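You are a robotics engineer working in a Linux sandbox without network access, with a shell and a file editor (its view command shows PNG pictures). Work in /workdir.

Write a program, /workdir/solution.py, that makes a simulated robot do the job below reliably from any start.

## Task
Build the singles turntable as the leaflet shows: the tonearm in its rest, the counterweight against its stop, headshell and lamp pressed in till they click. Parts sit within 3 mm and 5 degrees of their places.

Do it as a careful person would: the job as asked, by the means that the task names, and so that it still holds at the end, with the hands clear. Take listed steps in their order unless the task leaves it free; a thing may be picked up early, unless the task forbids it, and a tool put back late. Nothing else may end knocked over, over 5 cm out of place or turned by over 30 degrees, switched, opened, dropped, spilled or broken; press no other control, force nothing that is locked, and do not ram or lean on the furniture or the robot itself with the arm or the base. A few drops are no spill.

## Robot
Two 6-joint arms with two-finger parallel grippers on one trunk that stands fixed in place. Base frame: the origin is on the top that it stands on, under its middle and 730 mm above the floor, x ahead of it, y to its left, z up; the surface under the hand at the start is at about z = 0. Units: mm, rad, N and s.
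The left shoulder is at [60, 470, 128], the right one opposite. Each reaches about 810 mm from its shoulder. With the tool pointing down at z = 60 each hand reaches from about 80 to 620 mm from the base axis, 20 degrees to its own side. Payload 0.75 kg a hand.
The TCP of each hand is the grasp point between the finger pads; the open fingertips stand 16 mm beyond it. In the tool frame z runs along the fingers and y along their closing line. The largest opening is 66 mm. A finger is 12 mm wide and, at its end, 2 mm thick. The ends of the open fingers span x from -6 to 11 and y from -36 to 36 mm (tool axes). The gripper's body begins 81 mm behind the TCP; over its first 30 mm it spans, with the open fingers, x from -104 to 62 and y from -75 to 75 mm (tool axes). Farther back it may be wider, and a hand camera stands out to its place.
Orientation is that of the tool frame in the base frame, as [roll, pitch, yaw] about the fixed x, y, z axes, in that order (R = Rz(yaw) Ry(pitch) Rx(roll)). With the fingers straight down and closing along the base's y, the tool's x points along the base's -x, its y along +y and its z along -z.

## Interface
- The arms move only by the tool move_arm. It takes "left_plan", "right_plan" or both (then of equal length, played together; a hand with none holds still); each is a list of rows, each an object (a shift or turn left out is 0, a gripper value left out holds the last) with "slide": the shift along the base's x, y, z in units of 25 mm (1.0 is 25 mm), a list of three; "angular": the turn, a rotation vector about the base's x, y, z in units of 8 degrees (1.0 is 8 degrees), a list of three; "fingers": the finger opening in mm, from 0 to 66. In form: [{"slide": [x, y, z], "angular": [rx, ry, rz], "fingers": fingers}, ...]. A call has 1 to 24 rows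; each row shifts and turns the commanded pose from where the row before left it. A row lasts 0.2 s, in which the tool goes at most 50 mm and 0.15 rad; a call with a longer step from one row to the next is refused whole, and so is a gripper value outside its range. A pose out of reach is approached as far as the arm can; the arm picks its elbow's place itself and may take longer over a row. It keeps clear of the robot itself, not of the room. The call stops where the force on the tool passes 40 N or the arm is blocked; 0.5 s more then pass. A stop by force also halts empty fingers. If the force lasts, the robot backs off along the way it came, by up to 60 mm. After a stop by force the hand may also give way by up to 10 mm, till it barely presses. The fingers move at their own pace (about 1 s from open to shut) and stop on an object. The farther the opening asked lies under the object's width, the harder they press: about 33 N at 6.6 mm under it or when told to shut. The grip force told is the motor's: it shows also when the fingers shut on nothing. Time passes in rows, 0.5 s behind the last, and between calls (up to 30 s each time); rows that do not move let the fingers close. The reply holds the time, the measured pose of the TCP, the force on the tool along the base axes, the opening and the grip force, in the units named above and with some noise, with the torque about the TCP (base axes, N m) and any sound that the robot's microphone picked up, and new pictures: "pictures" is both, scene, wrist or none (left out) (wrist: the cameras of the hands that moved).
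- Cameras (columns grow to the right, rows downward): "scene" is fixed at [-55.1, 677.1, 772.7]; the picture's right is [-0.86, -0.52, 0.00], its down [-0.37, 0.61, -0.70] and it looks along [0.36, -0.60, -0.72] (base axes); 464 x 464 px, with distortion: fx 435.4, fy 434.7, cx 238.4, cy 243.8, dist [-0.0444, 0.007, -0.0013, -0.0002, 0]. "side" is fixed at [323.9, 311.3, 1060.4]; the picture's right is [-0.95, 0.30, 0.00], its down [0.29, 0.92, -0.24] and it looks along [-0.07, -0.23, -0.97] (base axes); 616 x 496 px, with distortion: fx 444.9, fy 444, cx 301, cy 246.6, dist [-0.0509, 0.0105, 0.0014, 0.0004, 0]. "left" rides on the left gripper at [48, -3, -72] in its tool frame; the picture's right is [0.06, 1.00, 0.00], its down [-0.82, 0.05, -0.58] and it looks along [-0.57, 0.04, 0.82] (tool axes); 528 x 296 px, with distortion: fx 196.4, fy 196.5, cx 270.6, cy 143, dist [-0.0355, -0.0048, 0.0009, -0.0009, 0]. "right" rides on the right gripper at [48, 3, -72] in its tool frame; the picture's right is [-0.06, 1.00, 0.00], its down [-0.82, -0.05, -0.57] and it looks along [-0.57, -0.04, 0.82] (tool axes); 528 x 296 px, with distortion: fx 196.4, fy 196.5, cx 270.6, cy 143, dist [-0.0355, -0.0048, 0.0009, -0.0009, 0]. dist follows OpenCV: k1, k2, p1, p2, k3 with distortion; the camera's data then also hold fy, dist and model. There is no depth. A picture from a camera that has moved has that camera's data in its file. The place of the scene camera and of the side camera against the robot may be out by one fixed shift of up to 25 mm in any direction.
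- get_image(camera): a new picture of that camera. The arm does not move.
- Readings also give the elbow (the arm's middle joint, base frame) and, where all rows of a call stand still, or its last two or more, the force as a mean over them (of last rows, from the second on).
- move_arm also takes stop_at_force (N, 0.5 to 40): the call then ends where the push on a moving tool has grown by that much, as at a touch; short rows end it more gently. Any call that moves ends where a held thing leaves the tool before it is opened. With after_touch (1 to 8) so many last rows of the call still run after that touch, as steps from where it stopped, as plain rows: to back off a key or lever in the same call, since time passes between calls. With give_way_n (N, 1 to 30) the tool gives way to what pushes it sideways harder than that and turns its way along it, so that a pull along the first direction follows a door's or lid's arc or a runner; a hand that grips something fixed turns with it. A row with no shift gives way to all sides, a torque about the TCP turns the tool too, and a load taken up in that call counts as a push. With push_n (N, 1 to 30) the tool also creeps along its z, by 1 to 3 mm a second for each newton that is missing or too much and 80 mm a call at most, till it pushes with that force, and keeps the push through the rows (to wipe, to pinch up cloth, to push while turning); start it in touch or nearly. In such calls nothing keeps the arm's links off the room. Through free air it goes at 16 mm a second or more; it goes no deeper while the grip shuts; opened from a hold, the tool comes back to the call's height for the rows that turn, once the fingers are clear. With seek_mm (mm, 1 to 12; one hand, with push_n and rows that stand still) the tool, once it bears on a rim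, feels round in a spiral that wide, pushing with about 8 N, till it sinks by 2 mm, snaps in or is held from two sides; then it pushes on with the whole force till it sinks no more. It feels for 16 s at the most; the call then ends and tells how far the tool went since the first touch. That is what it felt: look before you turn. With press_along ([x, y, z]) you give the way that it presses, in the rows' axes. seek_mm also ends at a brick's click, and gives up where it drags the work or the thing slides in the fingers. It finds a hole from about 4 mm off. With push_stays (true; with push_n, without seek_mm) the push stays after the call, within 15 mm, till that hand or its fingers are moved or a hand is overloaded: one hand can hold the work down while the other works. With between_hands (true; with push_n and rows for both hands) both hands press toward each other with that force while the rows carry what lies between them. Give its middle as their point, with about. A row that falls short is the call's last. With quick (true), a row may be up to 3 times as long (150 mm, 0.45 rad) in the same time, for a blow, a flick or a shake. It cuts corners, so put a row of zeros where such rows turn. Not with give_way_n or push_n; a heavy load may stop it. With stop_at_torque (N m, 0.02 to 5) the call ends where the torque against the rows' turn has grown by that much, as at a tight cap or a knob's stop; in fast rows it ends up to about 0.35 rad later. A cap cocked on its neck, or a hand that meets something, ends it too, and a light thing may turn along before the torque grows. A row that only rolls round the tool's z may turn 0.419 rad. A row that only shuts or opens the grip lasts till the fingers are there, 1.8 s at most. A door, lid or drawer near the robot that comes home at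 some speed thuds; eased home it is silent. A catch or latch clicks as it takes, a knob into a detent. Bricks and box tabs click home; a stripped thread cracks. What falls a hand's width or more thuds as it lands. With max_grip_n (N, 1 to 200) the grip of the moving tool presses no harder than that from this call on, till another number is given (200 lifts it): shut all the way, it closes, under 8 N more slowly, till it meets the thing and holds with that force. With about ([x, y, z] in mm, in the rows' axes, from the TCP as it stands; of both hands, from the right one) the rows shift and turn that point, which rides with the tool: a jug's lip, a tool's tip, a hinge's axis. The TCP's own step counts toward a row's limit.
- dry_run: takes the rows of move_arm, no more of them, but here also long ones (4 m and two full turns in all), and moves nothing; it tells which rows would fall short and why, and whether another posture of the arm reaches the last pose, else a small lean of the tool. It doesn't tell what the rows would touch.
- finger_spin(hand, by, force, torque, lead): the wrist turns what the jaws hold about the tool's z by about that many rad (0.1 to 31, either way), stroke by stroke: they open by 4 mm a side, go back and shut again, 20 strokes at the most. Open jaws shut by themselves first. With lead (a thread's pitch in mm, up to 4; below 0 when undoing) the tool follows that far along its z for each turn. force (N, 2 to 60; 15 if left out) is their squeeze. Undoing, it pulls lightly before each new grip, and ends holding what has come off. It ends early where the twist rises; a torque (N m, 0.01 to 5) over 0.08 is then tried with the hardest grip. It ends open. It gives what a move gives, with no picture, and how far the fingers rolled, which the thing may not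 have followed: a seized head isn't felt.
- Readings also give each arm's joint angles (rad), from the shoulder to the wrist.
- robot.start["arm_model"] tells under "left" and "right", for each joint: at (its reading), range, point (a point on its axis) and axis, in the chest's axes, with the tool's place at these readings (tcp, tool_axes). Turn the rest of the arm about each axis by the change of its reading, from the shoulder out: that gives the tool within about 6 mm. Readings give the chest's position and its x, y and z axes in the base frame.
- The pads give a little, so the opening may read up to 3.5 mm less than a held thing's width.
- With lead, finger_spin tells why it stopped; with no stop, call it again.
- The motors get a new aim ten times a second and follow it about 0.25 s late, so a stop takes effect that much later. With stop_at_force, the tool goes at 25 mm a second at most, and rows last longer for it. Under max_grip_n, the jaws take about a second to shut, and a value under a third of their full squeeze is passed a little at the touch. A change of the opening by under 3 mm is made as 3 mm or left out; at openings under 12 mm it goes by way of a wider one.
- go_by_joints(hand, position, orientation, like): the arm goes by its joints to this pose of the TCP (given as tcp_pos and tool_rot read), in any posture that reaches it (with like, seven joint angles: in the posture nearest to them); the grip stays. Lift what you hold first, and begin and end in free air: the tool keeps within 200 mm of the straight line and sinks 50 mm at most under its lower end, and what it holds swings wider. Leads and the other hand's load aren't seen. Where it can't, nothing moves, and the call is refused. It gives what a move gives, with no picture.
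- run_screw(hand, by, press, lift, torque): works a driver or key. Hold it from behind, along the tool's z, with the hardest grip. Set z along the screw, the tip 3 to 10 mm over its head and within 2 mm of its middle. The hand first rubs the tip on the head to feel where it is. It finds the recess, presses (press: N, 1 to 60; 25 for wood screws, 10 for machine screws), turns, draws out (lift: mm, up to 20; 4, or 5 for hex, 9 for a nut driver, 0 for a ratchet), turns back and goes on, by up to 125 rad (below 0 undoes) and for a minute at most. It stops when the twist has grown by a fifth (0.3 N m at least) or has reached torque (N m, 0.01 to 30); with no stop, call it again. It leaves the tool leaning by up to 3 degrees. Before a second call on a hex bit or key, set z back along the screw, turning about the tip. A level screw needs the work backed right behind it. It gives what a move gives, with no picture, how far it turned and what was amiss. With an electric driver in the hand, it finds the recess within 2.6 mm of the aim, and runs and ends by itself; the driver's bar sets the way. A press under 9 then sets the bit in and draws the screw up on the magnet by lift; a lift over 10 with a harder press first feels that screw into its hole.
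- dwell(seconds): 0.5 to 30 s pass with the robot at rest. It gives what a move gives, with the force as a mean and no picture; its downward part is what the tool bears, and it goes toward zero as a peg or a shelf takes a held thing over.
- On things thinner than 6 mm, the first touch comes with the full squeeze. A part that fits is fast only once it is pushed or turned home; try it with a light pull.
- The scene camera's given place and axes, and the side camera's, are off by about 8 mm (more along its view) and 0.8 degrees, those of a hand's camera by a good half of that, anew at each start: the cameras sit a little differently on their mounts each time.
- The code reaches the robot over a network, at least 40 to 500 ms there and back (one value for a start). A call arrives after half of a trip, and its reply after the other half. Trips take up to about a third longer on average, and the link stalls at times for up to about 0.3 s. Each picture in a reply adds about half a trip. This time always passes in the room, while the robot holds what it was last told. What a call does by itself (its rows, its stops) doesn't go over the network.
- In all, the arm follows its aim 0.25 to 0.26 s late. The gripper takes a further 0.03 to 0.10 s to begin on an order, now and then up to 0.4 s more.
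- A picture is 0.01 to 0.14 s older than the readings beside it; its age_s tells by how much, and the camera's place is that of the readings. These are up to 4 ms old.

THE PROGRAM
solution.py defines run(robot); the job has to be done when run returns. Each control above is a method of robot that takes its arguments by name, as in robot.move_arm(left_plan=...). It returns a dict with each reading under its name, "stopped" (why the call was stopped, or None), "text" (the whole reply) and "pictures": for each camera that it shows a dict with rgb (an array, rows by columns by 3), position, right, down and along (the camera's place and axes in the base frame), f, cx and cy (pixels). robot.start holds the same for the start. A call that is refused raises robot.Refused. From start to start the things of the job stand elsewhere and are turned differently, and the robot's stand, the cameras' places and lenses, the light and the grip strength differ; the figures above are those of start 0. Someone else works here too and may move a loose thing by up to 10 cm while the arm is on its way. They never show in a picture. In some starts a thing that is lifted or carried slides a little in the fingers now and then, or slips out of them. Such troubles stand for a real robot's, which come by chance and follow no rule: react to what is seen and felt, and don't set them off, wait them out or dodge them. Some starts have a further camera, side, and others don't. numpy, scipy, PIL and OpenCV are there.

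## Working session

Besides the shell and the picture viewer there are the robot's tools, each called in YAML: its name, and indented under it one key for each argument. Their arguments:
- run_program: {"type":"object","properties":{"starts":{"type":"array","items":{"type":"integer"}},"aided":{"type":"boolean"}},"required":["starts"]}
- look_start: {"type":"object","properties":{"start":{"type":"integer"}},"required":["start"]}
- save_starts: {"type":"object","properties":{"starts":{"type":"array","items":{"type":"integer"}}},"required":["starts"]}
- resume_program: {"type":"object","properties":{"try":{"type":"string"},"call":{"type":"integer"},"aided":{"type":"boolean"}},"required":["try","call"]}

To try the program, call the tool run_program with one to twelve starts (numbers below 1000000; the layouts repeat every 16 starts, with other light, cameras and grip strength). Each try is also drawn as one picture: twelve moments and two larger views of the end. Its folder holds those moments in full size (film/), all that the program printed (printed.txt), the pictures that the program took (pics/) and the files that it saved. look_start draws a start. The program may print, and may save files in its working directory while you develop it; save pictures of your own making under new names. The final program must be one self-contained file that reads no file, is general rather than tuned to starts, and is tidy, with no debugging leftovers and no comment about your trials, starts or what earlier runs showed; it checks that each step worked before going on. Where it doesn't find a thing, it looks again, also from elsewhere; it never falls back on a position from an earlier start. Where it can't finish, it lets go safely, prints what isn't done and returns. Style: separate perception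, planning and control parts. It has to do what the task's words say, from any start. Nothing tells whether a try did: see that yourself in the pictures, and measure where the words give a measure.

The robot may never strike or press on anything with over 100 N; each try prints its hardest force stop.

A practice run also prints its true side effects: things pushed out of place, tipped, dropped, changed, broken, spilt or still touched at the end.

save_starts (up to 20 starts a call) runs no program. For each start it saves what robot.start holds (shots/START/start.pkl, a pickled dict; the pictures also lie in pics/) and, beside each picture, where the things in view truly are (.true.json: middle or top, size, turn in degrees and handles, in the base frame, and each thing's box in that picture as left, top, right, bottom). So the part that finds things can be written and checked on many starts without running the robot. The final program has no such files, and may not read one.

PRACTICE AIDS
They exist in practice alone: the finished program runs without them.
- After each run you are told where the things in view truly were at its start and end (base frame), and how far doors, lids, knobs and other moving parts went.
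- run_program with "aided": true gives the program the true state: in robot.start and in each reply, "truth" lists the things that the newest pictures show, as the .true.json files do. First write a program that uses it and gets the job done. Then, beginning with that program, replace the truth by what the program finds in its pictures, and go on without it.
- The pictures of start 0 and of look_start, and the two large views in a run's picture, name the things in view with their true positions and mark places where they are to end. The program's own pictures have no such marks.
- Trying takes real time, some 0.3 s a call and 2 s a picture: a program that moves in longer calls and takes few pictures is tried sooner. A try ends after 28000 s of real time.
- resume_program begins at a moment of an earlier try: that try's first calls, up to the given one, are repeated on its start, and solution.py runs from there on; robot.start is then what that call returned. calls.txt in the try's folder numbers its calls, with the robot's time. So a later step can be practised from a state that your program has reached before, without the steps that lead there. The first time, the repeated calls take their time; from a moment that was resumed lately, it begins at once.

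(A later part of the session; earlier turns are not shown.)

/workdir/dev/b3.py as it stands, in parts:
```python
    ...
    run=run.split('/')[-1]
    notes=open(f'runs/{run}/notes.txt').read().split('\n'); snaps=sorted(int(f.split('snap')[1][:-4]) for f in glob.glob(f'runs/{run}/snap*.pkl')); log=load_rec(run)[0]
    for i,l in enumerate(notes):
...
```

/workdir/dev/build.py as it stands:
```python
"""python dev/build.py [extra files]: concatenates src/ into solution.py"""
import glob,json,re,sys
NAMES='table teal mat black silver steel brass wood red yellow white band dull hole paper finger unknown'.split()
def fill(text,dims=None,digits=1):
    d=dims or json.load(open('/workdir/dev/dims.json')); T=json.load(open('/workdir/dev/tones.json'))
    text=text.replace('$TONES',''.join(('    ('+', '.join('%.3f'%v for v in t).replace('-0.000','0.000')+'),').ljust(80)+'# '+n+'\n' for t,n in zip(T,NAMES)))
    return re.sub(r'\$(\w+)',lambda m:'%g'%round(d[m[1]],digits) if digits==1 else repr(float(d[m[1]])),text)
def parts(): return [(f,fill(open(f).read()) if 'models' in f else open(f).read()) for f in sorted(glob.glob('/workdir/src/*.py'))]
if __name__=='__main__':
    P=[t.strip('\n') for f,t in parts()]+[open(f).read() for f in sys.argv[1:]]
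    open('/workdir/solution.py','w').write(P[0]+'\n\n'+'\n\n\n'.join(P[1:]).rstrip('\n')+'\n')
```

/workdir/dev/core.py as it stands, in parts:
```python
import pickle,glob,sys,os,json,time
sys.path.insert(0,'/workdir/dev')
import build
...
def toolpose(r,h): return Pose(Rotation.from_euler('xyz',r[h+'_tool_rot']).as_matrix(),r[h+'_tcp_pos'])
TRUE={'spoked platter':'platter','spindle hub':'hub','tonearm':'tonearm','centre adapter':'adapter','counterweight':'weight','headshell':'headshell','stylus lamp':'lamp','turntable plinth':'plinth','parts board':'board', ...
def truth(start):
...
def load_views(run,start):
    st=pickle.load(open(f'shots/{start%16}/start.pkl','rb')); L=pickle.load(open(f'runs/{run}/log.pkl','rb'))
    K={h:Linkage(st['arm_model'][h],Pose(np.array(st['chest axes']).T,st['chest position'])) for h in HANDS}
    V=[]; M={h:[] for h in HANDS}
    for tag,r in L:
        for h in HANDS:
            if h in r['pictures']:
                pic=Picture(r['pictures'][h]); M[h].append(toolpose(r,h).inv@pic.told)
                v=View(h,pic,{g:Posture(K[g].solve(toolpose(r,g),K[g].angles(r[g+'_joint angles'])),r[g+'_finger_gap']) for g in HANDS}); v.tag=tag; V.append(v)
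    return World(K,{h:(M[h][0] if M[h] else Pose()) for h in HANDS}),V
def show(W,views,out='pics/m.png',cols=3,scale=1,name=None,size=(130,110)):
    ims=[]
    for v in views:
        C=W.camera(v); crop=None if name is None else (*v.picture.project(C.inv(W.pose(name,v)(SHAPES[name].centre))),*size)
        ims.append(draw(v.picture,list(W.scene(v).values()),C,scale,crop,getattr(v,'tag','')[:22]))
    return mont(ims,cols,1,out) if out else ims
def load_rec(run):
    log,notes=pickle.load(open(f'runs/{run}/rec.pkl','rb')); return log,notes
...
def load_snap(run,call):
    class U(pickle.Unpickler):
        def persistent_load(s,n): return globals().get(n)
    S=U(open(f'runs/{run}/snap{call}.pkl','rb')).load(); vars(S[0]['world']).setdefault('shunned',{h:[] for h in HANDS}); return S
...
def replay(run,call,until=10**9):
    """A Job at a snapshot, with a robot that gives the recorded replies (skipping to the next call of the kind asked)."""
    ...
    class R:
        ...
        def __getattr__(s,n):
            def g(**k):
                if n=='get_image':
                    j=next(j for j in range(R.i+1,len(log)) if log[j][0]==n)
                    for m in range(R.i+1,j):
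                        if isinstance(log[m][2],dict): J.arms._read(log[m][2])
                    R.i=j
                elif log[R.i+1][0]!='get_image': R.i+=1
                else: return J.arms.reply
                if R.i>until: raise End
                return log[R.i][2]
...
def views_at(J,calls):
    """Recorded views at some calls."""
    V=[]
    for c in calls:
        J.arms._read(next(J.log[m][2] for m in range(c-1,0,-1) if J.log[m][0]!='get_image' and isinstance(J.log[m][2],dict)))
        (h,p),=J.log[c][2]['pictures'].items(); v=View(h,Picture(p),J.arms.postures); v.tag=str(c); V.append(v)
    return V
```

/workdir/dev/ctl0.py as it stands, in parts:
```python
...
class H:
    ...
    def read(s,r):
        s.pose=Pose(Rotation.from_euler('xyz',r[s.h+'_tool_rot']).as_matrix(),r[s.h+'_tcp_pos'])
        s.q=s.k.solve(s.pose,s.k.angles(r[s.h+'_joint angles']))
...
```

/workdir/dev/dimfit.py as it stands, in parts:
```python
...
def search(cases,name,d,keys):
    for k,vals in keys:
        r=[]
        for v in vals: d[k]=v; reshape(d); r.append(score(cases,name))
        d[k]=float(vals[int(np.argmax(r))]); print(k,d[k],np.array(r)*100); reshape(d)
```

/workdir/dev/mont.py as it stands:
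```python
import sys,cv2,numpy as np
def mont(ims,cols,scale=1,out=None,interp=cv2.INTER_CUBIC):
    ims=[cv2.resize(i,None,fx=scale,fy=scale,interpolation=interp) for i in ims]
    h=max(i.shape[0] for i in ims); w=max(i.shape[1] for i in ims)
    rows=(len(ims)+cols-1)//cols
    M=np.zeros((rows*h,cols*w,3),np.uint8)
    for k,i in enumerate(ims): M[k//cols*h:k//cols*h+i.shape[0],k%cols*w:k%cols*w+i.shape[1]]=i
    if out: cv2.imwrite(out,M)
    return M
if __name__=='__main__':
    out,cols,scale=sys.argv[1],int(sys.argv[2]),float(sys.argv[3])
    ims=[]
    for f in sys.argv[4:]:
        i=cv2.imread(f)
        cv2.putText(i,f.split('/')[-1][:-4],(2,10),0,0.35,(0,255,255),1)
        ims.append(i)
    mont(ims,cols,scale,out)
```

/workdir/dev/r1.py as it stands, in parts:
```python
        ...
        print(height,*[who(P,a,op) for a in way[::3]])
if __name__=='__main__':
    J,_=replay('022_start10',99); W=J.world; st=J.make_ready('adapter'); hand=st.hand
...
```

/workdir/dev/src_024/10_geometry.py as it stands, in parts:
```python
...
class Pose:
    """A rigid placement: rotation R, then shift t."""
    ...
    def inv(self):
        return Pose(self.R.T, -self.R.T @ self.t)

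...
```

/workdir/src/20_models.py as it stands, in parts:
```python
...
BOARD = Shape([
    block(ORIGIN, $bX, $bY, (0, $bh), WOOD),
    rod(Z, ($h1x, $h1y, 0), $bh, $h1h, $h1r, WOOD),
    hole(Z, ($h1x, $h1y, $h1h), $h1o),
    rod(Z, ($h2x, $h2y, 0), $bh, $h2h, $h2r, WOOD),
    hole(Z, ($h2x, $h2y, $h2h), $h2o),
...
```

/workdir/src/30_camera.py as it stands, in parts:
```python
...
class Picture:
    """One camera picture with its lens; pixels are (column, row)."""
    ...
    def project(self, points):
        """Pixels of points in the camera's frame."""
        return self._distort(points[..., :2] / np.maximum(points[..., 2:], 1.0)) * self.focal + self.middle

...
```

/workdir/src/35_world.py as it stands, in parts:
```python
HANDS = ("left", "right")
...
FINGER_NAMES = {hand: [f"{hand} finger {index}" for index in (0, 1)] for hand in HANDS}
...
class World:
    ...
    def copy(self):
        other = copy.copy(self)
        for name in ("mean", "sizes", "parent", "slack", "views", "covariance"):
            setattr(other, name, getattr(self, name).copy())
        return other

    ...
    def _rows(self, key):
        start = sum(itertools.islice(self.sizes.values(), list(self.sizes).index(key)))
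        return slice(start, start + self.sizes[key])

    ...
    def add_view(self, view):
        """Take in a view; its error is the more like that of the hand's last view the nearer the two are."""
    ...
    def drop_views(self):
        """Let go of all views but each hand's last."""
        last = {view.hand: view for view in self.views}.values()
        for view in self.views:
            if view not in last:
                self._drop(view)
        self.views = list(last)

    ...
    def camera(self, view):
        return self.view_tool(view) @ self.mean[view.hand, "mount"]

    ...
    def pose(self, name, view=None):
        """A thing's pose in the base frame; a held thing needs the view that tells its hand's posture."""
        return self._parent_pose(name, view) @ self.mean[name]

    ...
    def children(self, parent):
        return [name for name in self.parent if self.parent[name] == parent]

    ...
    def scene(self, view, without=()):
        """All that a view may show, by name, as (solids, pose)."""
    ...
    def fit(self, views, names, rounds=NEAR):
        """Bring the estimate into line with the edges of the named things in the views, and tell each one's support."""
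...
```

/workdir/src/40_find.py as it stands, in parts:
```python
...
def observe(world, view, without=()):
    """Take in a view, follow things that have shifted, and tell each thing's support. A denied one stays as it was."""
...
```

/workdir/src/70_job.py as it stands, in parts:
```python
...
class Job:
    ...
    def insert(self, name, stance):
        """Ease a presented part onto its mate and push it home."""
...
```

```bash
cd /workdir; cat src/40_find.py
```

```text
RANDOM = np.random.default_rng(1)
WORK_AREA = np.array([[-40, -640], [760, 640]])
SEARCH_SPOTS = [np.array([x, y, 10]) for x in (70, 200, 330, 460) for y in range(-585, 586, 130)]
SIGHT = 420
UPRIGHT = ("plinth", "board", "leaflet")


def in_work_area(points):
    return np.all((points[:, :2] > WORK_AREA[0]) & (points[:, :2] < WORK_AREA[1]), 1)


class Evidence:
    """What a view shows beyond the things that are known: the log odds of each of a shape's materials at each pixel."""

    def __init__(self, world, view, shape, without=(), in_mid_air=False):
        self.shape, self.picture, self.camera = shape, view.picture, world.camera(view)
        things = list(world.scene(view, without).values())
        measure_cast(self.picture, things, self.camera)
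        self.rays = np.zeros(self.picture.smooth.shape, np.float32)
        self.distance, material = self.rays[..., 0].copy(), np.zeros(self.rays.shape[:2], np.uint8)
        for rows in np.array_split(np.arange(len(material)), 6):
            rays = self.picture.rays(np.dstack(np.meshgrid(np.arange(material.shape[1]), rows))) @ self.camera.R.T
            hits = cast(things, self.camera.t, rays.reshape(-1, 3))
            within = in_work_area(self.camera.t + rays.reshape(-1, 3) * hits.distance[:, None])
            self.rays[rows], self.distance[rows] = rays, hits.distance.reshape(len(rows), -1)
            material[rows] = np.where(within, hits.material, UNKNOWN).reshape(len(rows), -1)
        self.depth = cv2.erode(self.distance, np.ones((3, 3)))
        tones, near = self.picture.tones(self.picture.smooth), np.ones((5, 5), np.uint8)
        murky = (cv2.dilate(material, near) != cv2.erode(material, near)) | (material >= PAPER)

        def chance(kind):
            return np.exp(likeness(tones, kind) + TONE_PEAK[kind])

        otherwise = np.exp(self._expected(tones, material)) + 0.04 * sum(map(chance, range(UNKNOWN + 1)))
        most = np.where(murky & (not in_mid_air), 0, np.inf)
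        self.odds = {kind: np.minimum(np.log(chance(kind) / otherwise + 0.1), most).astype(np.float32)
                     for kind in {solid.material for solid in shape.solids} - set(NONDESCRIPT)}

    @staticmethod
    def _expected(tones, material):
        """The log likelihood of each pixel if it shows what is known; large surfaces are held to their own shade."""
        broad = np.vstack([likeness(*rows) for rows in zip(np.array_split(tones, 6), np.array_split(material, 6))])
        expected = broad + TONE_PEAK[material]
        for surface in (TABLE, WOOD, TEAL, MAT):
            own = material == surface
            weights = own * np.exp(broad / 3)
            for _ in range(2):
                sums = cv2.boxFilter(np.dstack([tones * weights[..., None], weights]), -1, (31, 31))
                shade = (sums[..., :3] + 0.02 * TONE_MEAN[surface]) / (sums[..., 3:] + 0.02)
                miss = (tones - shade) @ TONE_WHITENING[surface].T
                miss[..., 0] *= np.where(miss[..., 0] < 0, 0.7, 2.0)
                local = -4 * np.log1p((miss ** 2).sum(-1) / 5)
                weights = own * np.exp((broad + local) / 3)
            expected[own] = local[own] + TONE_PEAK[surface]
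        return expected

    def rate(self, Rs, ts, blur):
        """About the summed log odds of the pixels that the shape would cover, for many poses at once."""
        shape, score = self.shape, np.zeros(len(ts))
        centres = self.camera.inv(ts + Rs @ shape.centre)
        margin = -shape.reach * self.picture.focal[0] / np.maximum(centres[:, 2:], 30)
        shown = np.flatnonzero((centres[:, 2] > 30) & (np.linalg.norm(centres, axis=1) < SIGHT + shape.reach)
                               & self.picture.holds(self.picture.project(centres), margin))
        odds = {kind: cv2.GaussianBlur(cv2.dilate(each, np.ones((3, 3))) if blur > 1.2 else each, (0, 0), blur)
                for kind, each in self.odds.items() if len(shown)}
        for first in range(0, len(shown), 400):
            some = shown[first:first + 400]
            score[some] = self._cover(odds, self.camera.R.T @ Rs[some], self.camera.inv(ts[some]))
        return score

    def _cover(self, odds, Rs, ts):
        """The odds summed over the spots that face the camera, for poses in its frame."""
        spots, seen = self.shape.spots
        points = spots[:, :3].astype(np.float32) @ Rs.astype(np.float32).transpose(0, 2, 1) + ts.astype(np.float32)[:, None]
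        eyes = -np.einsum("nij,ni->nj", Rs, ts)
        facing = (eyes @ spots[:, 3:6].T - (spots[:, :3] * spots[:, 3:6]).sum(1)).clip(0)
        area = spots[0, 7] * facing * self.picture.focal[0] ** 2 / np.maximum(points[..., 2], 30) ** 3
        area *= seen[((eyes - self.shape.centre) @ Shape.SIDES.T).argmax(1)] & (points[..., 2] > 30)
        pixels = self.picture.project(points).astype(np.float32)
        area *= cv2.remap(self.depth, pixels, None, cv2.INTER_NEAREST) > np.linalg.norm(points, axis=-1) - 8
        score = 0
        for kind in np.unique(spots[:, 6]).astype(int):
            own = spots[:, 6] == kind
            score += (cv2.remap(odds[kind], np.ascontiguousarray(pixels[:, own]), None, cv2.INTER_LINEAR) * area[:, own]).sum(1)
        return score

    def judge(self, pose, camera):
        """The summed log odds of the pixels that the shape covers, seen from camera, and how many they are."""
        pose = self.camera @ camera.inv @ pose
        offset = pose(self.shape.centre) - self.camera.t
        near = self.rays @ offset > np.sqrt(max(offset @ offset - self.shape.reach ** 2, 0))
        hits = cast([(self.shape.solids, pose)], self.camera.t, self.rays[near].astype(float))
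        shown = (hits.owner == 0) & (hits.distance < self.depth[near] + 4)
        odds = np.hstack([each[near][shown & (hits.material == kind)] for kind, each in self.odds.items()])
        return np.array([odds.sum(), len(odds)], float)

    def propose(self, Rs):
        """For each rotation a place that lays a spot of the shape on a likely pixel, about as if it rested there."""
        spots = self.shape.spots[0]
        picked = spots[RANDOM.integers(len(spots), size=len(Rs))]
        ts = np.full((len(Rs), 3), np.nan)
        lowest = (Rs[:, 2].astype(np.float32) @ spots[:, :3].T.astype(np.float32)).min(1)
        for kind in np.unique(picked[:, 6]).astype(int):
            own = np.flatnonzero(picked[:, 6] == kind)
            chance = cv2.GaussianBlur(self.odds[kind], (0, 0), 1.2).clip(0).ravel().astype(float) ** 2
            if chance.sum() > 1:
                pixels = RANDOM.choice(len(chance), len(own), p=chance / chance.sum())
                rays = self.rays.reshape(-1, 3)[pixels]
                behind = self.camera.t[2] + rays[:, 2] * self.distance.ravel()[pixels]
                offsets = np.einsum("nij,nj->ni", Rs[own], picked[own, :3])
                floor = np.where(RANDOM.random(len(own)) < 0.6, behind, RANDOM.choice([0, 16, DECK], len(own)))
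                way = (floor + offsets[:, 2] - lowest[own] - self.camera.t[2]) / np.minimum(rays[:, 2], -0.1)
                ts[own] = self.camera.t + rays * way[:, None] - offsets
        return ts


def random_rotations(count, upright):
    """Any heading; unless upright, half of them lie on one of the thing's six sides and half are anyhow."""
    yaws = Rotation.from_rotvec(RANDOM.uniform(0, 2 * np.pi, (count, 1)) * Z).as_matrix()
    if upright:
        return yaws
    sides = np.array([swing(side, Z) for side in (Z, Z, -Z, X, -X, Y, -Y)])
    anyhow = Rotation.from_quat(RANDOM.normal(size=(count, 4))).as_matrix()
    return np.where(RANDOM.random((count, 1, 1)) < 0.5, yaws @ sides[RANDOM.integers(7, size=count)], anyhow)


def distinct(shape, Rs, ts, scores, count, apart):
    """The indices of the best poses that differ from each other by so many mm at the thing's ends."""
    probes = shape.centre + shape.reach * (np.array([Z, -Z]) if shape.is_round else np.array([X, -X, Y]))
    marks = (probes @ Rs.transpose(0, 2, 1) + ts[:, None]).reshape(len(ts), -1) / np.sqrt(len(probes))
    left, chosen = np.argsort(-scores), []
    while len(left) and len(chosen) < count:
        chosen.append(left[0])
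        left = left[np.linalg.norm(marks[left] - marks[left[0]], axis=1) > apart]
    return np.array(chosen)


def climb(shape, evidence, Rs, ts, upright=False, count=4):
    """From many guesses, the few poses at which the shape explains the evidence best, the best first."""
    def rate(Rs, ts, blur):
        return sum(each.rate(Rs, ts, blur) for each in evidence)

    freedom = np.array([1, 1, 0, 0, 0, 1] if upright else [1] * 6)
    size = np.sqrt(shape.reach / 30)
    scores = rate(Rs, ts, 2.0)
    for keep, children, stride, blur in ((80, 16, 5, 2), (50, 24, 3.5, 1.5), (30, 30, 2.5, 1), (20, 40, 1.6, 1),
                                         (12, 50, 1.1, 0.7), (10, 50, 0.7, 0.7)):
        best = distinct(shape, Rs, ts, scores, keep, 6 * size)
        Rs, ts = np.repeat(Rs[best], children, 0), np.repeat(ts[best], children, 0)
        steps = RANDOM.normal(size=(len(ts), 6)) * freedom * stride * size * RANDOM.uniform(0.3, 1.2, (len(ts), 1))
        steps[::children] = 0
        centres = ts + Rs @ shape.centre + steps[:, :3]
        Rs = Rotation.from_rotvec(1.6 * steps[:, 3:] / shape.reach).as_matrix() @ Rs
        ts = centres - Rs @ shape.centre
        scores = rate(Rs, ts, blur)
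        best = np.arange(0, len(ts), children) + scores.reshape(-1, children).argmax(1)
        Rs, ts, scores = Rs[best], ts[best], scores[best]
    return [Pose(Rs[i], ts[i]) for i in distinct(shape, Rs, ts, scores, count, 10 * size)]


def guesses(shape, evidence, upright=False, near=None, within=np.inf, count=4, seats=()):
    """Likely poses of a thing that rests somewhere in view, or is swung round on one of some seats."""
    Rs = random_rotations(len(evidence) * (12000 // len(evidence)), upright)
    ts = np.vstack([each.propose(share) for each, share in zip(evidence, np.split(Rs, len(evidence)))])
    if upright:
        ts[:, 2] *= 0
    centres = (ts + Rs @ shape.centre)[:, :2]
    good = in_work_area(centres)
    if near is not None:
        good &= np.linalg.norm(centres - near[:2], axis=1) < within
    good = RANDOM.permutation(np.flatnonzero(good))[:4000]
    Rs, ts = Rs[good], ts[good]
    for seat in seats:
        Rs, ts = np.vstack([Rs, random_rotations(400, True) @ seat.R]), np.vstack([ts, np.tile(seat.t, (400, 1))])
    return climb(shape, evidence, Rs, ts, upright, count) if len(ts) else []


@dataclass
class Sighting:
    """A pose of a thing, with the estimate that holds it and how well the views bear it out."""
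    world: World
    support: Support
    odds: float
    pixels: float
    merit: float

    @property
    def promising(self):
        return self.sound or self.merit > 2 and self.odds > 0

    @property
    def sound(self):
        """Whether both the colours and the edges speak for it, or many of the edges do."""
        share, count = self.support.share, self.support.count
        return share > 0.4 and self.odds > 0.1 * self.pixels > 0 or share > 0.56 and count > 60


def seat_in(world, name):
    """The pose that a part has on its mate, as a list; that is empty while the mate is not known to stand."""
    mate, seat = SEATS.get(name, (None, None))
    return [world.pose(mate) @ seat] if mate in world.standing() else []


def weigh(world, name, pose, views, evidence, rounds):
    """Try a pose of a thing that stands free: fit it to the views in a copy of the world, and rate the result."""
    world, shape = world.copy(), SHAPES[name]
    if name in UPRIGHT:
        world.put(name, pose, SLIDING, share=2.5)
    else:
        world.put(name, pose, TUMBLING)
    support = world.fit(views, [name], rounds)[name]
    pose = world.mean[name]
    odds, pixels = sum(each.judge(pose, world.camera(view)) for each, view in zip(evidence, views))
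    gap = min([height_over_table(shape, pose)]
              + [gap_between((shape, pose), other) for other in world.standing(world.family(name)).values()])
    if any(np.linalg.norm(seat.t - pose.t) < 25 for seat in seat_in(world, name)):
        gap = max(gap, 0)
    merit = max(odds, -0.2 * pixels) / 50 + support.count * (support.share - 0.4) - min(max(abs(gap) - 1, 0) ** 2, 40)
    return Sighting(world, support, odds, pixels, merit)


def flips(name, pose):
    """The pose of a round part that is turned end over end, as a list; that is empty for other things."""
    middle = Pose(t=BULK.get(name, 0) * Z)
    return [pose @ middle @ Pose(turn(X, 180)) @ middle.inv] if name in BULK and SHAPES[name].is_round else []


def sight(world, name, views, near=None, within=np.inf, rounds=NEAR, known=()):
    """The likely poses of a thing that stands free somewhere in the views, the likeliest first."""
    shape = STOCKED_BOARD if name == "board" and name not in world.parent else SHAPES[name]
    evidence = [Evidence(world, view, shape, world.family(name)) for view in views]
    seats = [seat for seat in seat_in(world, name) if near is not None and np.linalg.norm(seat.t - near) < 100]
    poses = guesses(shape, evidence, name in UPRIGHT, near, within, seats=seats) + seats
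    if name == "platter":
        poses += guesses(shape, evidence, True, near, within, count=2)
    poses += [*known, world.pose(name)] if name in world.parent else known
    found = [weigh(world, name, pose, views, evidence, rounds) for pose in poses]
    for _ in range(2 if found and name in BULK else 0):
        best = max(found, key=lambda each: each.merit).world.pose(name)
        middle = Pose(t=best(BULK[name] * Z))
        level = middle @ Pose(swing(best.R[:, 2], Z)) @ middle.inv @ best
        found += [weigh(world, name, pose, views, evidence, rounds)
                  for pose in (level, *flips(name, best), *flips(name, level))]
    return sorted(found, key=lambda each: -each.merit)


def is_in_doubt(name, found):
    """Whether the likeliest sighting of a part has a close rival that lies the other way round."""
    axis = found[0].world.pose(name).R[:, 2]
    return name in BULK and any(each.merit > found[0].merit - 10 and each.world.pose(name).R[:, 2] @ axis < 0
                                for each in found)


def match(world, view, names):
    """A copy of the world that is fitted to the named things and the fingers in a view, and each one's support."""
    def attempt(rounds):
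        trial = world.copy()
        support = trial.fit([view], names + sum(FINGER_NAMES.values(), []), rounds)
        return sum(each.matched for each in support.values()), trial, support

    best = attempt(NEAR)
    if best[0] < 0.6 * sum(each.count for each in best[2].values()):
        wide = attempt(FAR[1:])
        best = wide if wide[0] > 1.05 * best[0] else best
    return best[1:]


def shifts(world, view, name):
    """Poses in its parent's frame to which a thing may have shifted: near ones, then the likeliest in the fingers."""
    pose, shape, hand = world.mean[name], SHAPES[name], world.parent[name]
    yield pose
    for step in world.slack[name].T:
        if np.linalg.norm(step * np.repeat([1, shape.reach], 3)) > 3.5:
            yield from (pose.nudged(1.5 * sign * step) for sign in (-1, 1))
    yield from flips(name, pose)
    if hand in HANDS:
        turns = Rotation.from_rotvec(RANDOM.normal(0, 0.55, (6000, 1)) * Y).as_matrix()
        Rs, ts = turns @ pose.R, PAD + turns @ (pose.t - PAD) + RANDOM.normal(0, 10, (len(turns), 3)) * [1, 0, 1]
        tool = world.view_tool(view, hand)
        scores = Evidence(world, view, shape, [name], True).rate(tool.R @ Rs, tool(ts), 1.0)
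        yield from (Pose(Rs[index], ts[index]) for index in distinct(shape, Rs, ts, scores, 8, 6))


def track(world, view, name, support):
    """A pose near a thing's known one that the view bears out clearly better; or None."""
    best, least = None, max(support.share + 0.12, 0.5)
    for pose in shifts(world, view, name):
        trial = world.copy()
        trial.loosen(name)
        trial.mean[name] = pose
        found = trial.fit([view], world.family(name), FAR[1:])[name]
        if found.share > least and found.count > 0.5 * support.count and found.matched > 1.2 * support.matched:
            best, least = trial.mean[name], found.share
        if best and least > 0.68:
            break
    if not best and support.denies and world.parent[name] is None:
        found = sight(world, name, [view], world.centre(name), 140, FAR[1:])
        if found[0].sound and found[0].support.count > 30 and not found[0].support.weak:
            best = found[0].world.mean[name]
    return best


def observe(world, view, without=()):
    """Take in a view, follow things that have shifted, and tell each thing's support. A denied one stays as it was."""
    world.add_view(view)
    names = [name for name in world.parent if name not in without]
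    fitted, support = match(world, view, names)
    for name in sorted(names, key=lambda name: -support[name].count):
        pose = support[name].weak and track(fitted, view, name, support[name])
        if pose:
            world.mean[name] = pose
            if world.parent[name] in HANDS:
                world.slack[name] = slipping(pose)
            world.loosen(name)
            fitted, support = match(world, view, names)
    if any(support[name].denies for name in names):
        fitted = match(world, view, [name for name in names if not support[name].denies])[0]
    world.adopt(fitted)
    return support
```

```bash
cd /workdir; export OMP_NUM_THREADS=1 OPENBLAS_NUM_THREADS=1; cat > dev/cr.py <<'E'
import sys; sys.path.insert(0,'/workdir/dev')
from core import *
import re
out=[]
for run in sorted(os.listdir('runs')):
    if not run.startswith(('028','024')) or run.endswith(('134','133','119')): continue
    notes=open(f'runs/{run}/notes.txt').read()
    m=re.search(r'(\d+) fit lamp',notes); c=int(m[1])
    J,_=replay(run,c); W=J.world
    calls=[i for i in range(c,min(c+22,len(J.log))) if J.log[i][0]=='get_image'][:4]
    for v in views_at(J,calls):
        if W.children('left') or W.children('right'): break
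        W.drop_views(); W.add_view(v); 
        s=W.fit([v],['board','plinth']+sum(FINGER_NAMES.values(),[]))
        if s['board'].share<0.6 or s['board'].count<50: continue
        out.append((run,v.tag,v.picture,W.pose('board').inv@W.camera(v),[(sol,W.pose('board').inv@p) for n,(sol,p) in W.scene(v).items() if n!='board']))
    print(run,len(out),flush=True)
pickle.dump([(r,t,J0,(C.R,C.t)) for r,t,J0,C,_ in [(a,b,load_rec(a)[0][int(b)][2]['pictures'],d,e) for a,b,c,d,e in out]],open('dev/cradle_views.pkl','wb'))
E
time python dev/cr.py | tail -2
cat > dev/cr2.py <<'E'
import sys; sys.path.insert(0,'/workdir/dev')
from core import *
V=pickle.load(open('dev/cradle_views.pkl','rb'))
def crops(spot,solids,out,n=24,half=34):
    L=[]
    for r,t,p,(R,tt) in V:
        pic=Picture(list(p.values())[0]); C=Pose(R,tt); q=C.inv(np.array(spot,float)); u=pic.project(q)
        if q[2]>0 and 40<u[0]<490 and 25<u[1]<150: L.append((np.linalg.norm(q),r,t,pic,C,u,q[2],list(p.values())[0]))
    L.sort(key=lambda x:x[0]); ims=[]
    for d,r,t,pic,C,u,z,raw in L[:n]:
        h=half*196/z; s=110/h
        M=np.array([[s,0,110-s*u[0]],[0,s,110-s*u[1]]]); im=cv2.warpAffine(np.array(raw['rgb'])[:,:,::-1].copy(),M,(220,220),flags=cv2.INTER_CUBIC)
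        im=np.clip((im.astype(float)-im.mean())*1.6+120,0,255).astype(np.uint8)
        for so in solids:
            P=(pic.project(C.inv(so.corners))@M[:,:2].T+M[:,2])
            for a in P: cv2.circle(im,tuple(np.round(a).astype(int)),1,(255,0,255),-1)
        cv2.putText(im,f'{r[-3:]} {t} {(C.t-spot).round()}',(2,12),0,0.4,(0,255,255)); ims.append(im)
    mont(ims,6,1,out)
if __name__=='__main__':
    crops((-78,-5,22),[BOARD.solids[-1]],'pics/m.png'); crops((70,-6,20),[],'pics/m2.png',half=26)
E
python dev/cr2.py
```

```text
028_start140 43
028_start143 43
real	0m12.944s
user	0m10.933s
sys	0m1.731s
```

View /workdir/pics/m.png

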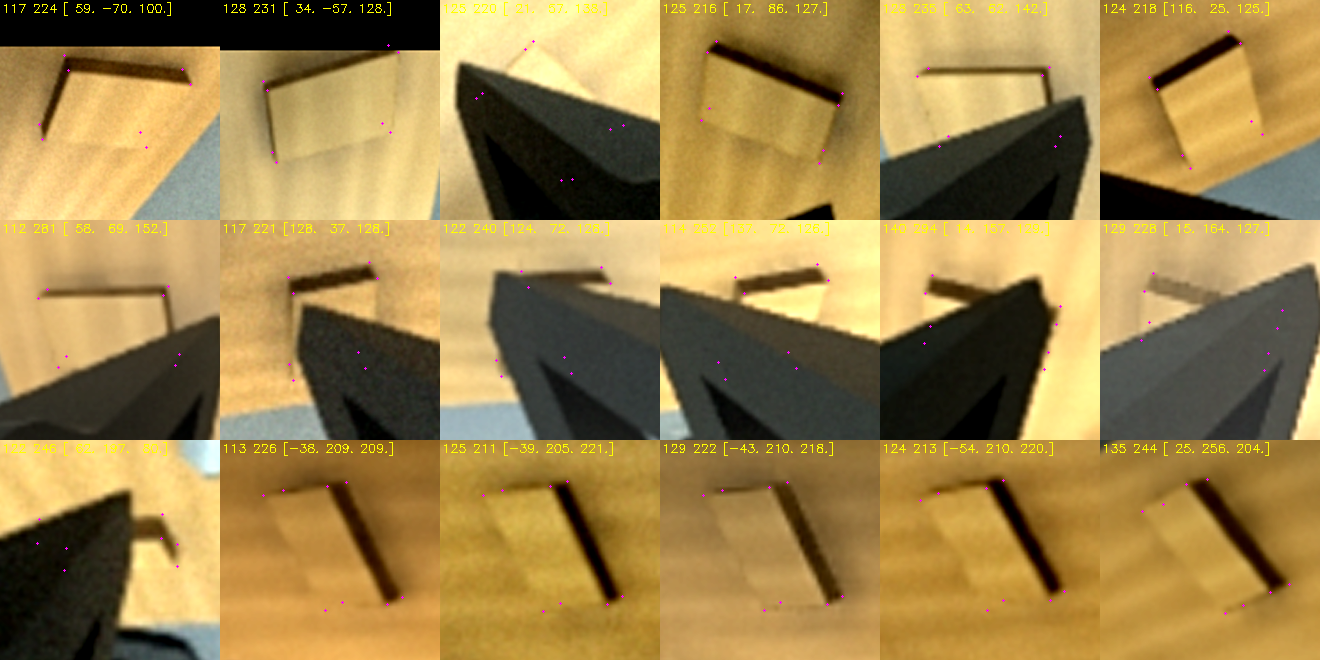

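View /workdir/pics/m2.png

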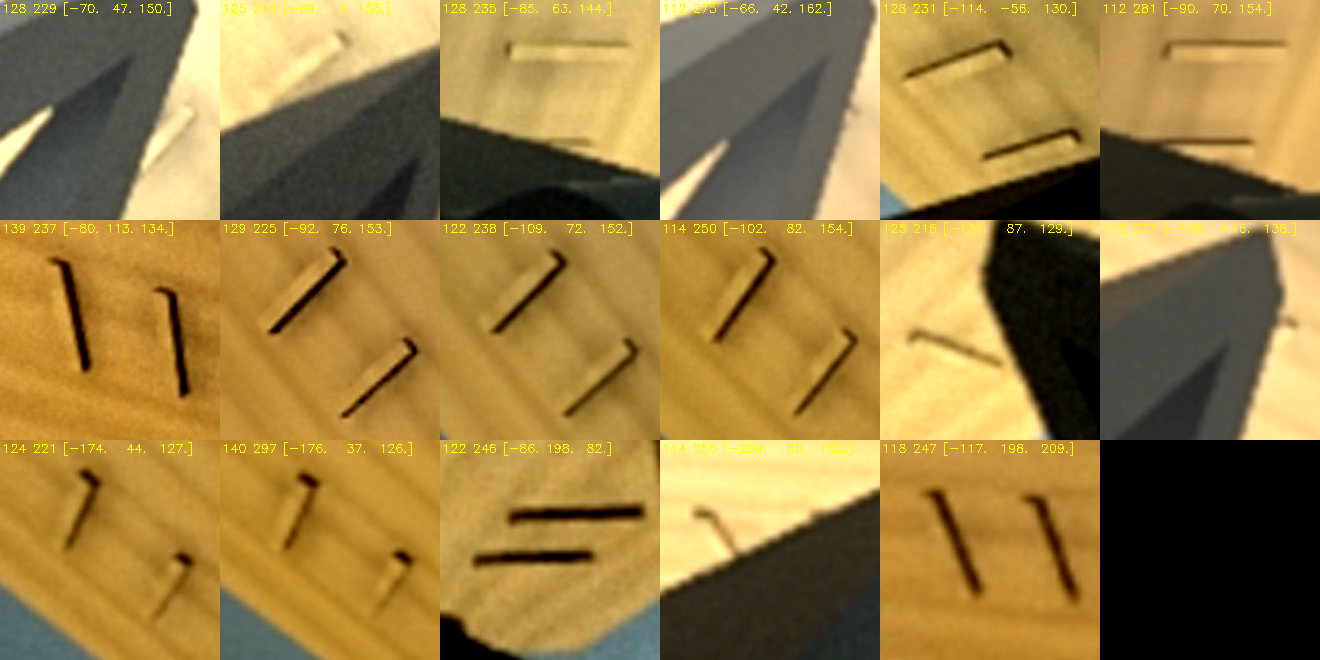

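```bash
cd /workdir; export OMP_NUM_THREADS=1 OPENBLAS_NUM_THREADS=1; cat > dev/q1.py <<'E'
import sys; sys.path.insert(0,'/workdir/dev')
from core import *
import re
for run in sys.argv[1:]:
    for c in sorted(int(f[4:-4]) for f in os.listdir(f'runs/{run}') if f.startswith('snap'))[:17]:
        W=load_snap(run,c)[0]['world']
        print(run,c,*[f"| {h[0]} mount {W.mean[h,'mount'].t} sd {np.sqrt(np.diag(W.covariance)[W._rows((h,'mount'))])[:3]} tool {W.mean[h,'tool'].t}" for h in HANDS[::-1]])
E
python dev/q1.py 028_start133 028_start140 | cut -c1-220
python - <<'E'
import sys; sys.path.insert(0,'/workdir/dev')
from core import *
J,_=replay('028_start133',328); W=J.world
V=views_at(J,[330,332,335,337])
for v in V:
    s=observe(W,v); 
    t=W.copy(); print(v.tag,{k:(round(x.share,2),round(x.count)) for k,x in t.fit([v],FINGER_NAMES['right']+['headshell','board']).items()})
show(W,V[2:],'pics/m.png',1,2.5)
E
```

```text
028_start133 24 | r mount [ 43.19  -1.05 -69.26] sd [0.19 0.31 0.35] tool [ 3.95 -0.26 -1.96] | l mount [ 51.13  -4.08 -80.64] sd [0.21 0.36 0.32] tool [ 3.74 -0.68 -0.35]
028_start133 39 | r mount [ 43.28  -0.61 -69.  ] sd [0.12 0.22 0.22] tool [ 3.35 -2.63 -5.1 ] | l mount [ 51.12  -4.1  -80.66] sd [0.21 0.36 0.32] tool [ 4.19 -0.05 -0.43]
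028_start133 56 | r mount [ 43.16  -0.79 -69.01] sd [0.1  0.19 0.19] tool [ 3.51 -2.24 -4.79] | l mount [ 51.12  -4.1  -80.66] sd [0.21 0.36 0.32] tool [ 4.19  0.04 -0.42]
028_start133 72 | r mount [ 43.16  -0.79 -69.02] sd [0.1  0.19 0.19] tool [ 3.54 -2.31 -5.46] | l mount [ 51.18  -4.18 -80.75] sd [0.14 0.24 0.22] tool [ 1.66 -0.14 -0.39]
028_start133 87 | r mount [ 43.16  -0.79 -69.02] sd [0.1  0.19 0.19] tool [ 3.54 -2.32 -5.86] | l mount [ 51.2   -4.19 -80.79] sd [0.12 0.21 0.2 ] tool [ 1.62  0.14 -1.18]
028_start133 109 | r mount [ 43.13  -0.56 -68.94] sd [0.08 0.17 0.16] tool [ 3.76 -2.1  -5.38] | l mount [ 51.22  -4.18 -80.8 ] sd [0.11 0.2  0.19] tool [ 1.97  0.44 -0.88]
028_start133 128 | r mount [ 43.14  -0.6  -69.02] sd [0.08 0.16 0.16] tool [ 3.95 -1.93 -6.25] | l mount [ 51.25  -4.11 -80.9 ] sd [0.1  0.18 0.17] tool [ 1.75  0.75 -1.18]
028_start133 138 | r mount [ 43.11  -0.58 -68.94] sd [0.08 0.16 0.15] tool [ 3.96 -1.96 -6.37] | l mount [ 51.25  -4.13 -80.88] sd [0.1  0.17 0.16] tool [ 1.87  0.78 -1.14]
028_start133 184 | r mount [ 43.03  -0.45 -68.59] sd [0.07 0.14 0.13] tool [ 4.13 -1.92 -7.61] | l mount [ 51.24  -4.12 -80.86] sd [0.09 0.16 0.15] tool [ 2.03  0.7  -1.48]
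028_start133 202 | r mount [ 43.02  -0.44 -68.59] sd [0.07 0.14 0.13] tool [ 4.18 -1.97 -7.68] | l mount [ 51.23  -4.14 -80.8 ] sd [0.08 0.14 0.14] tool [ 2.14  0.76 -1.58]
028_start133 216 | r mount [ 42.97  -0.4  -68.44] sd [0.06 0.12 0.12] tool [ 4.17 -1.98 -7.98] | l mount [ 51.23  -4.14 -80.8 ] sd [0.08 0.14 0.14] tool [ 2.17  0.79 -1.64]
028_start133 234 | r mount [ 42.97  -0.44 -68.46] sd [0.06 0.11 0.11] tool [ 4.17 -1.86 -8.16] | l mount [ 51.23  -4.14 -80.8 ] sd [0.08 0.14 0.14] tool [ 2.13  0.75 -1.64]
028_start133 256 | r mount [ 42.95  -0.42 -68.37] sd [0.06 0.11 0.11] tool [ 4.28 -2.08 -8.65] | l mount [ 51.23  -4.14 -80.8 ] sd [0.08 0.14 0.14] tool [ 2.12  0.75 -1.65]
028_start133 282 | r mount [ 42.88  -0.27 -68.12] sd [0.05 0.1  0.1 ] tool [ 4.42 -2.17 -9.16] | l mount [ 51.23  -4.14 -80.81] sd [0.08 0.14 0.14] tool [ 2.1   0.73 -1.64]
028_start133 306 | r mount [ 42.83  -0.17 -67.97] sd [0.05 0.09 0.09] tool [ 4.5  -2.22 -9.43] | l mount [ 51.23  -4.15 -80.81] sd [0.08 0.14 0.14] tool [ 2.09  0.71 -1.64]
028_start133 328 | r mount [ 42.82  -0.15 -68.  ] sd [0.05 0.09 0.09] tool [ 4.5  -2.16 -9.47] | l mount [ 51.22  -4.14 -80.78] sd [0.08 0.14 0.14] tool [ 2.07  0.66 -1.66]
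028_start133 346 | r mount [ 42.8   -0.12 -67.97] sd [0.04 0.09 0.08] tool [ 4.56 -2.18 -9.62] | l mount [ 51.22  -4.14 -80.78] sd [0.08 0.14 0.14] tool [ 2.07  0.66 -1.65]
028_start140 24 | r mount [ 52.39   0.4  -72.43] sd [0.18 0.35 0.28] tool [ 1.63 -0.54 -0.57] | l mount [ 47.78  -5.46 -73.59] sd [0.17 0.32 0.27] tool [ 2.52  0.23 -0.7 ]
028_start140 39 | r mount [ 52.43   0.43 -72.38] sd [0.11 0.25 0.19] tool [ 2.06  0.31 -0.61] | l mount [ 47.78  -5.48 -73.59] sd [0.17 0.32 0.27] tool [ 2.56  0.31 -0.73]
028_start140 81 | r mount [ 52.49   0.43 -72.41] sd [0.1  0.21 0.16] tool [ 1.81  0.18 -0.08] | l mount [ 47.78  -5.48 -73.59] sd [0.17 0.32 0.27] tool [ 2.08  0.07 -0.72]
028_start140 96 | r mount [ 52.49   0.43 -72.41] sd [0.1  0.21 0.16] tool [ 1.82  0.18 -0.14] | l mount [ 47.82  -5.63 -73.72] sd [0.11 0.21 0.18] tool [ 1.29  0.15 -0.85]
028_start140 113 | r mount [ 52.49   0.43 -72.42] sd [0.1  0.21 0.16] tool [ 1.78  0.19 -0.22] | l mount [ 47.82  -5.6  -73.68] sd [0.1  0.18 0.16] tool [ 1.46  0.12 -1.14]
028_start140 128 | r mount [ 52.49   0.43 -72.42] sd [0.1  0.21 0.16] tool [ 1.77  0.21 -0.42] | l mount [ 47.8   -5.65 -73.57] sd [0.08 0.15 0.14] tool [ 1.52  0.33 -1.2 ]
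028_start140 142 | r mount [ 52.49   0.43 -72.42] sd [0.1  0.21 0.16] tool [ 1.77  0.2  -0.44] | l mount [ 47.85  -5.66 -73.63] sd [0.07 0.14 0.13] tool [ 1.45  0.4  -1.46]
028_start140 156 | r mount [ 52.45   0.46 -72.32] sd [0.08 0.17 0.14] tool [ 1.89  0.26 -0.83] | l mount [ 47.85  -5.66 -73.63] sd [0.07 0.14 0.13] tool [ 1.44  0.4  -1.43]
028_start140 184 | r mount [ 52.45   0.47 -72.29] sd [0.07 0.15 0.13] tool [ 1.82  0.52 -1.5 ] | l mount [ 47.85  -5.66 -73.63] sd [0.07 0.14 0.13] tool [ 1.42  0.34 -1.42]
028_start140 200 | r mount [ 52.42   0.48 -72.28] sd [0.07 0.14 0.11] tool [ 1.7   0.39 -1.87] | l mount [ 47.85  -5.66 -73.63] sd [0.07 0.14 0.13] tool [ 1.41  0.32 -1.36]
028_start140 217 | r mount [ 52.42   0.5  -72.29] sd [0.06 0.13 0.11] tool [ 1.67  0.19 -1.84] | l mount [ 47.85  -5.66 -73.63] sd [0.07 0.14 0.13] tool [ 1.41  0.34 -1.37]
028_start140 235 | r mount [ 52.42   0.53 -72.29] sd [0.06 0.12 0.1 ] tool [ 1.81  0.17 -1.77] | l mount [ 47.85  -5.66 -73.63] sd [0.07 0.14 0.13] tool [ 1.42  0.35 -1.38]
028_start140 257 | r mount [ 52.41   0.52 -72.29] sd [0.05 0.11 0.09] tool [ 1.77  0.16 -2.01] | l mount [ 47.85  -5.66 -73.63] sd [0.07 0.14 0.13] tool [ 1.42  0.36 -1.37]
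028_start140 288 | r mount [ 52.42   0.49 -72.3 ] sd [0.05 0.11 0.09] tool [ 1.79  0.15 -2.  ] | l mount [ 47.87  -5.66 -73.6 ] sd [0.07 0.14 0.13] tool [ 1.45  0.29 -1.35]
028_start140 317 | r mount [ 52.4    0.45 -72.3 ] sd [0.05 0.1  0.08] tool [ 1.8   0.15 -2.18] | l mount [ 47.9   -5.62 -73.59] sd [0.07 0.13 0.12] tool [ 1.42  0.28 -0.84]
330 {'right finger 0': (np.float64(0.57), 84), 'right finger 1': (np.float64(0.8), 84), 'headshell': (np.float64(0.79), 75), 'board': (np.float64(0.79), 109)}
332 {'right finger 0': (np.float64(0.56), 83), 'right finger 1': (np.float64(0.79), 84), 'headshell': (np.float64(0.78), 71), 'board': (np.float64(0.79), 144)}
335 {'right finger 0': (np.float64(0.65), 79), 'right finger 1': (np.float64(0.46), 83), 'headshell': (np.float64(0.81), 59), 'board': (np.float64(0.8), 94)}
337 {'right finger 0': (np.float64(0.64), 84), 'right finger 1': (np.float64(0.45), 82), 'headshell': (np.float64(0.8), 74), 'board': (np.float64(0.81), 148)}
```

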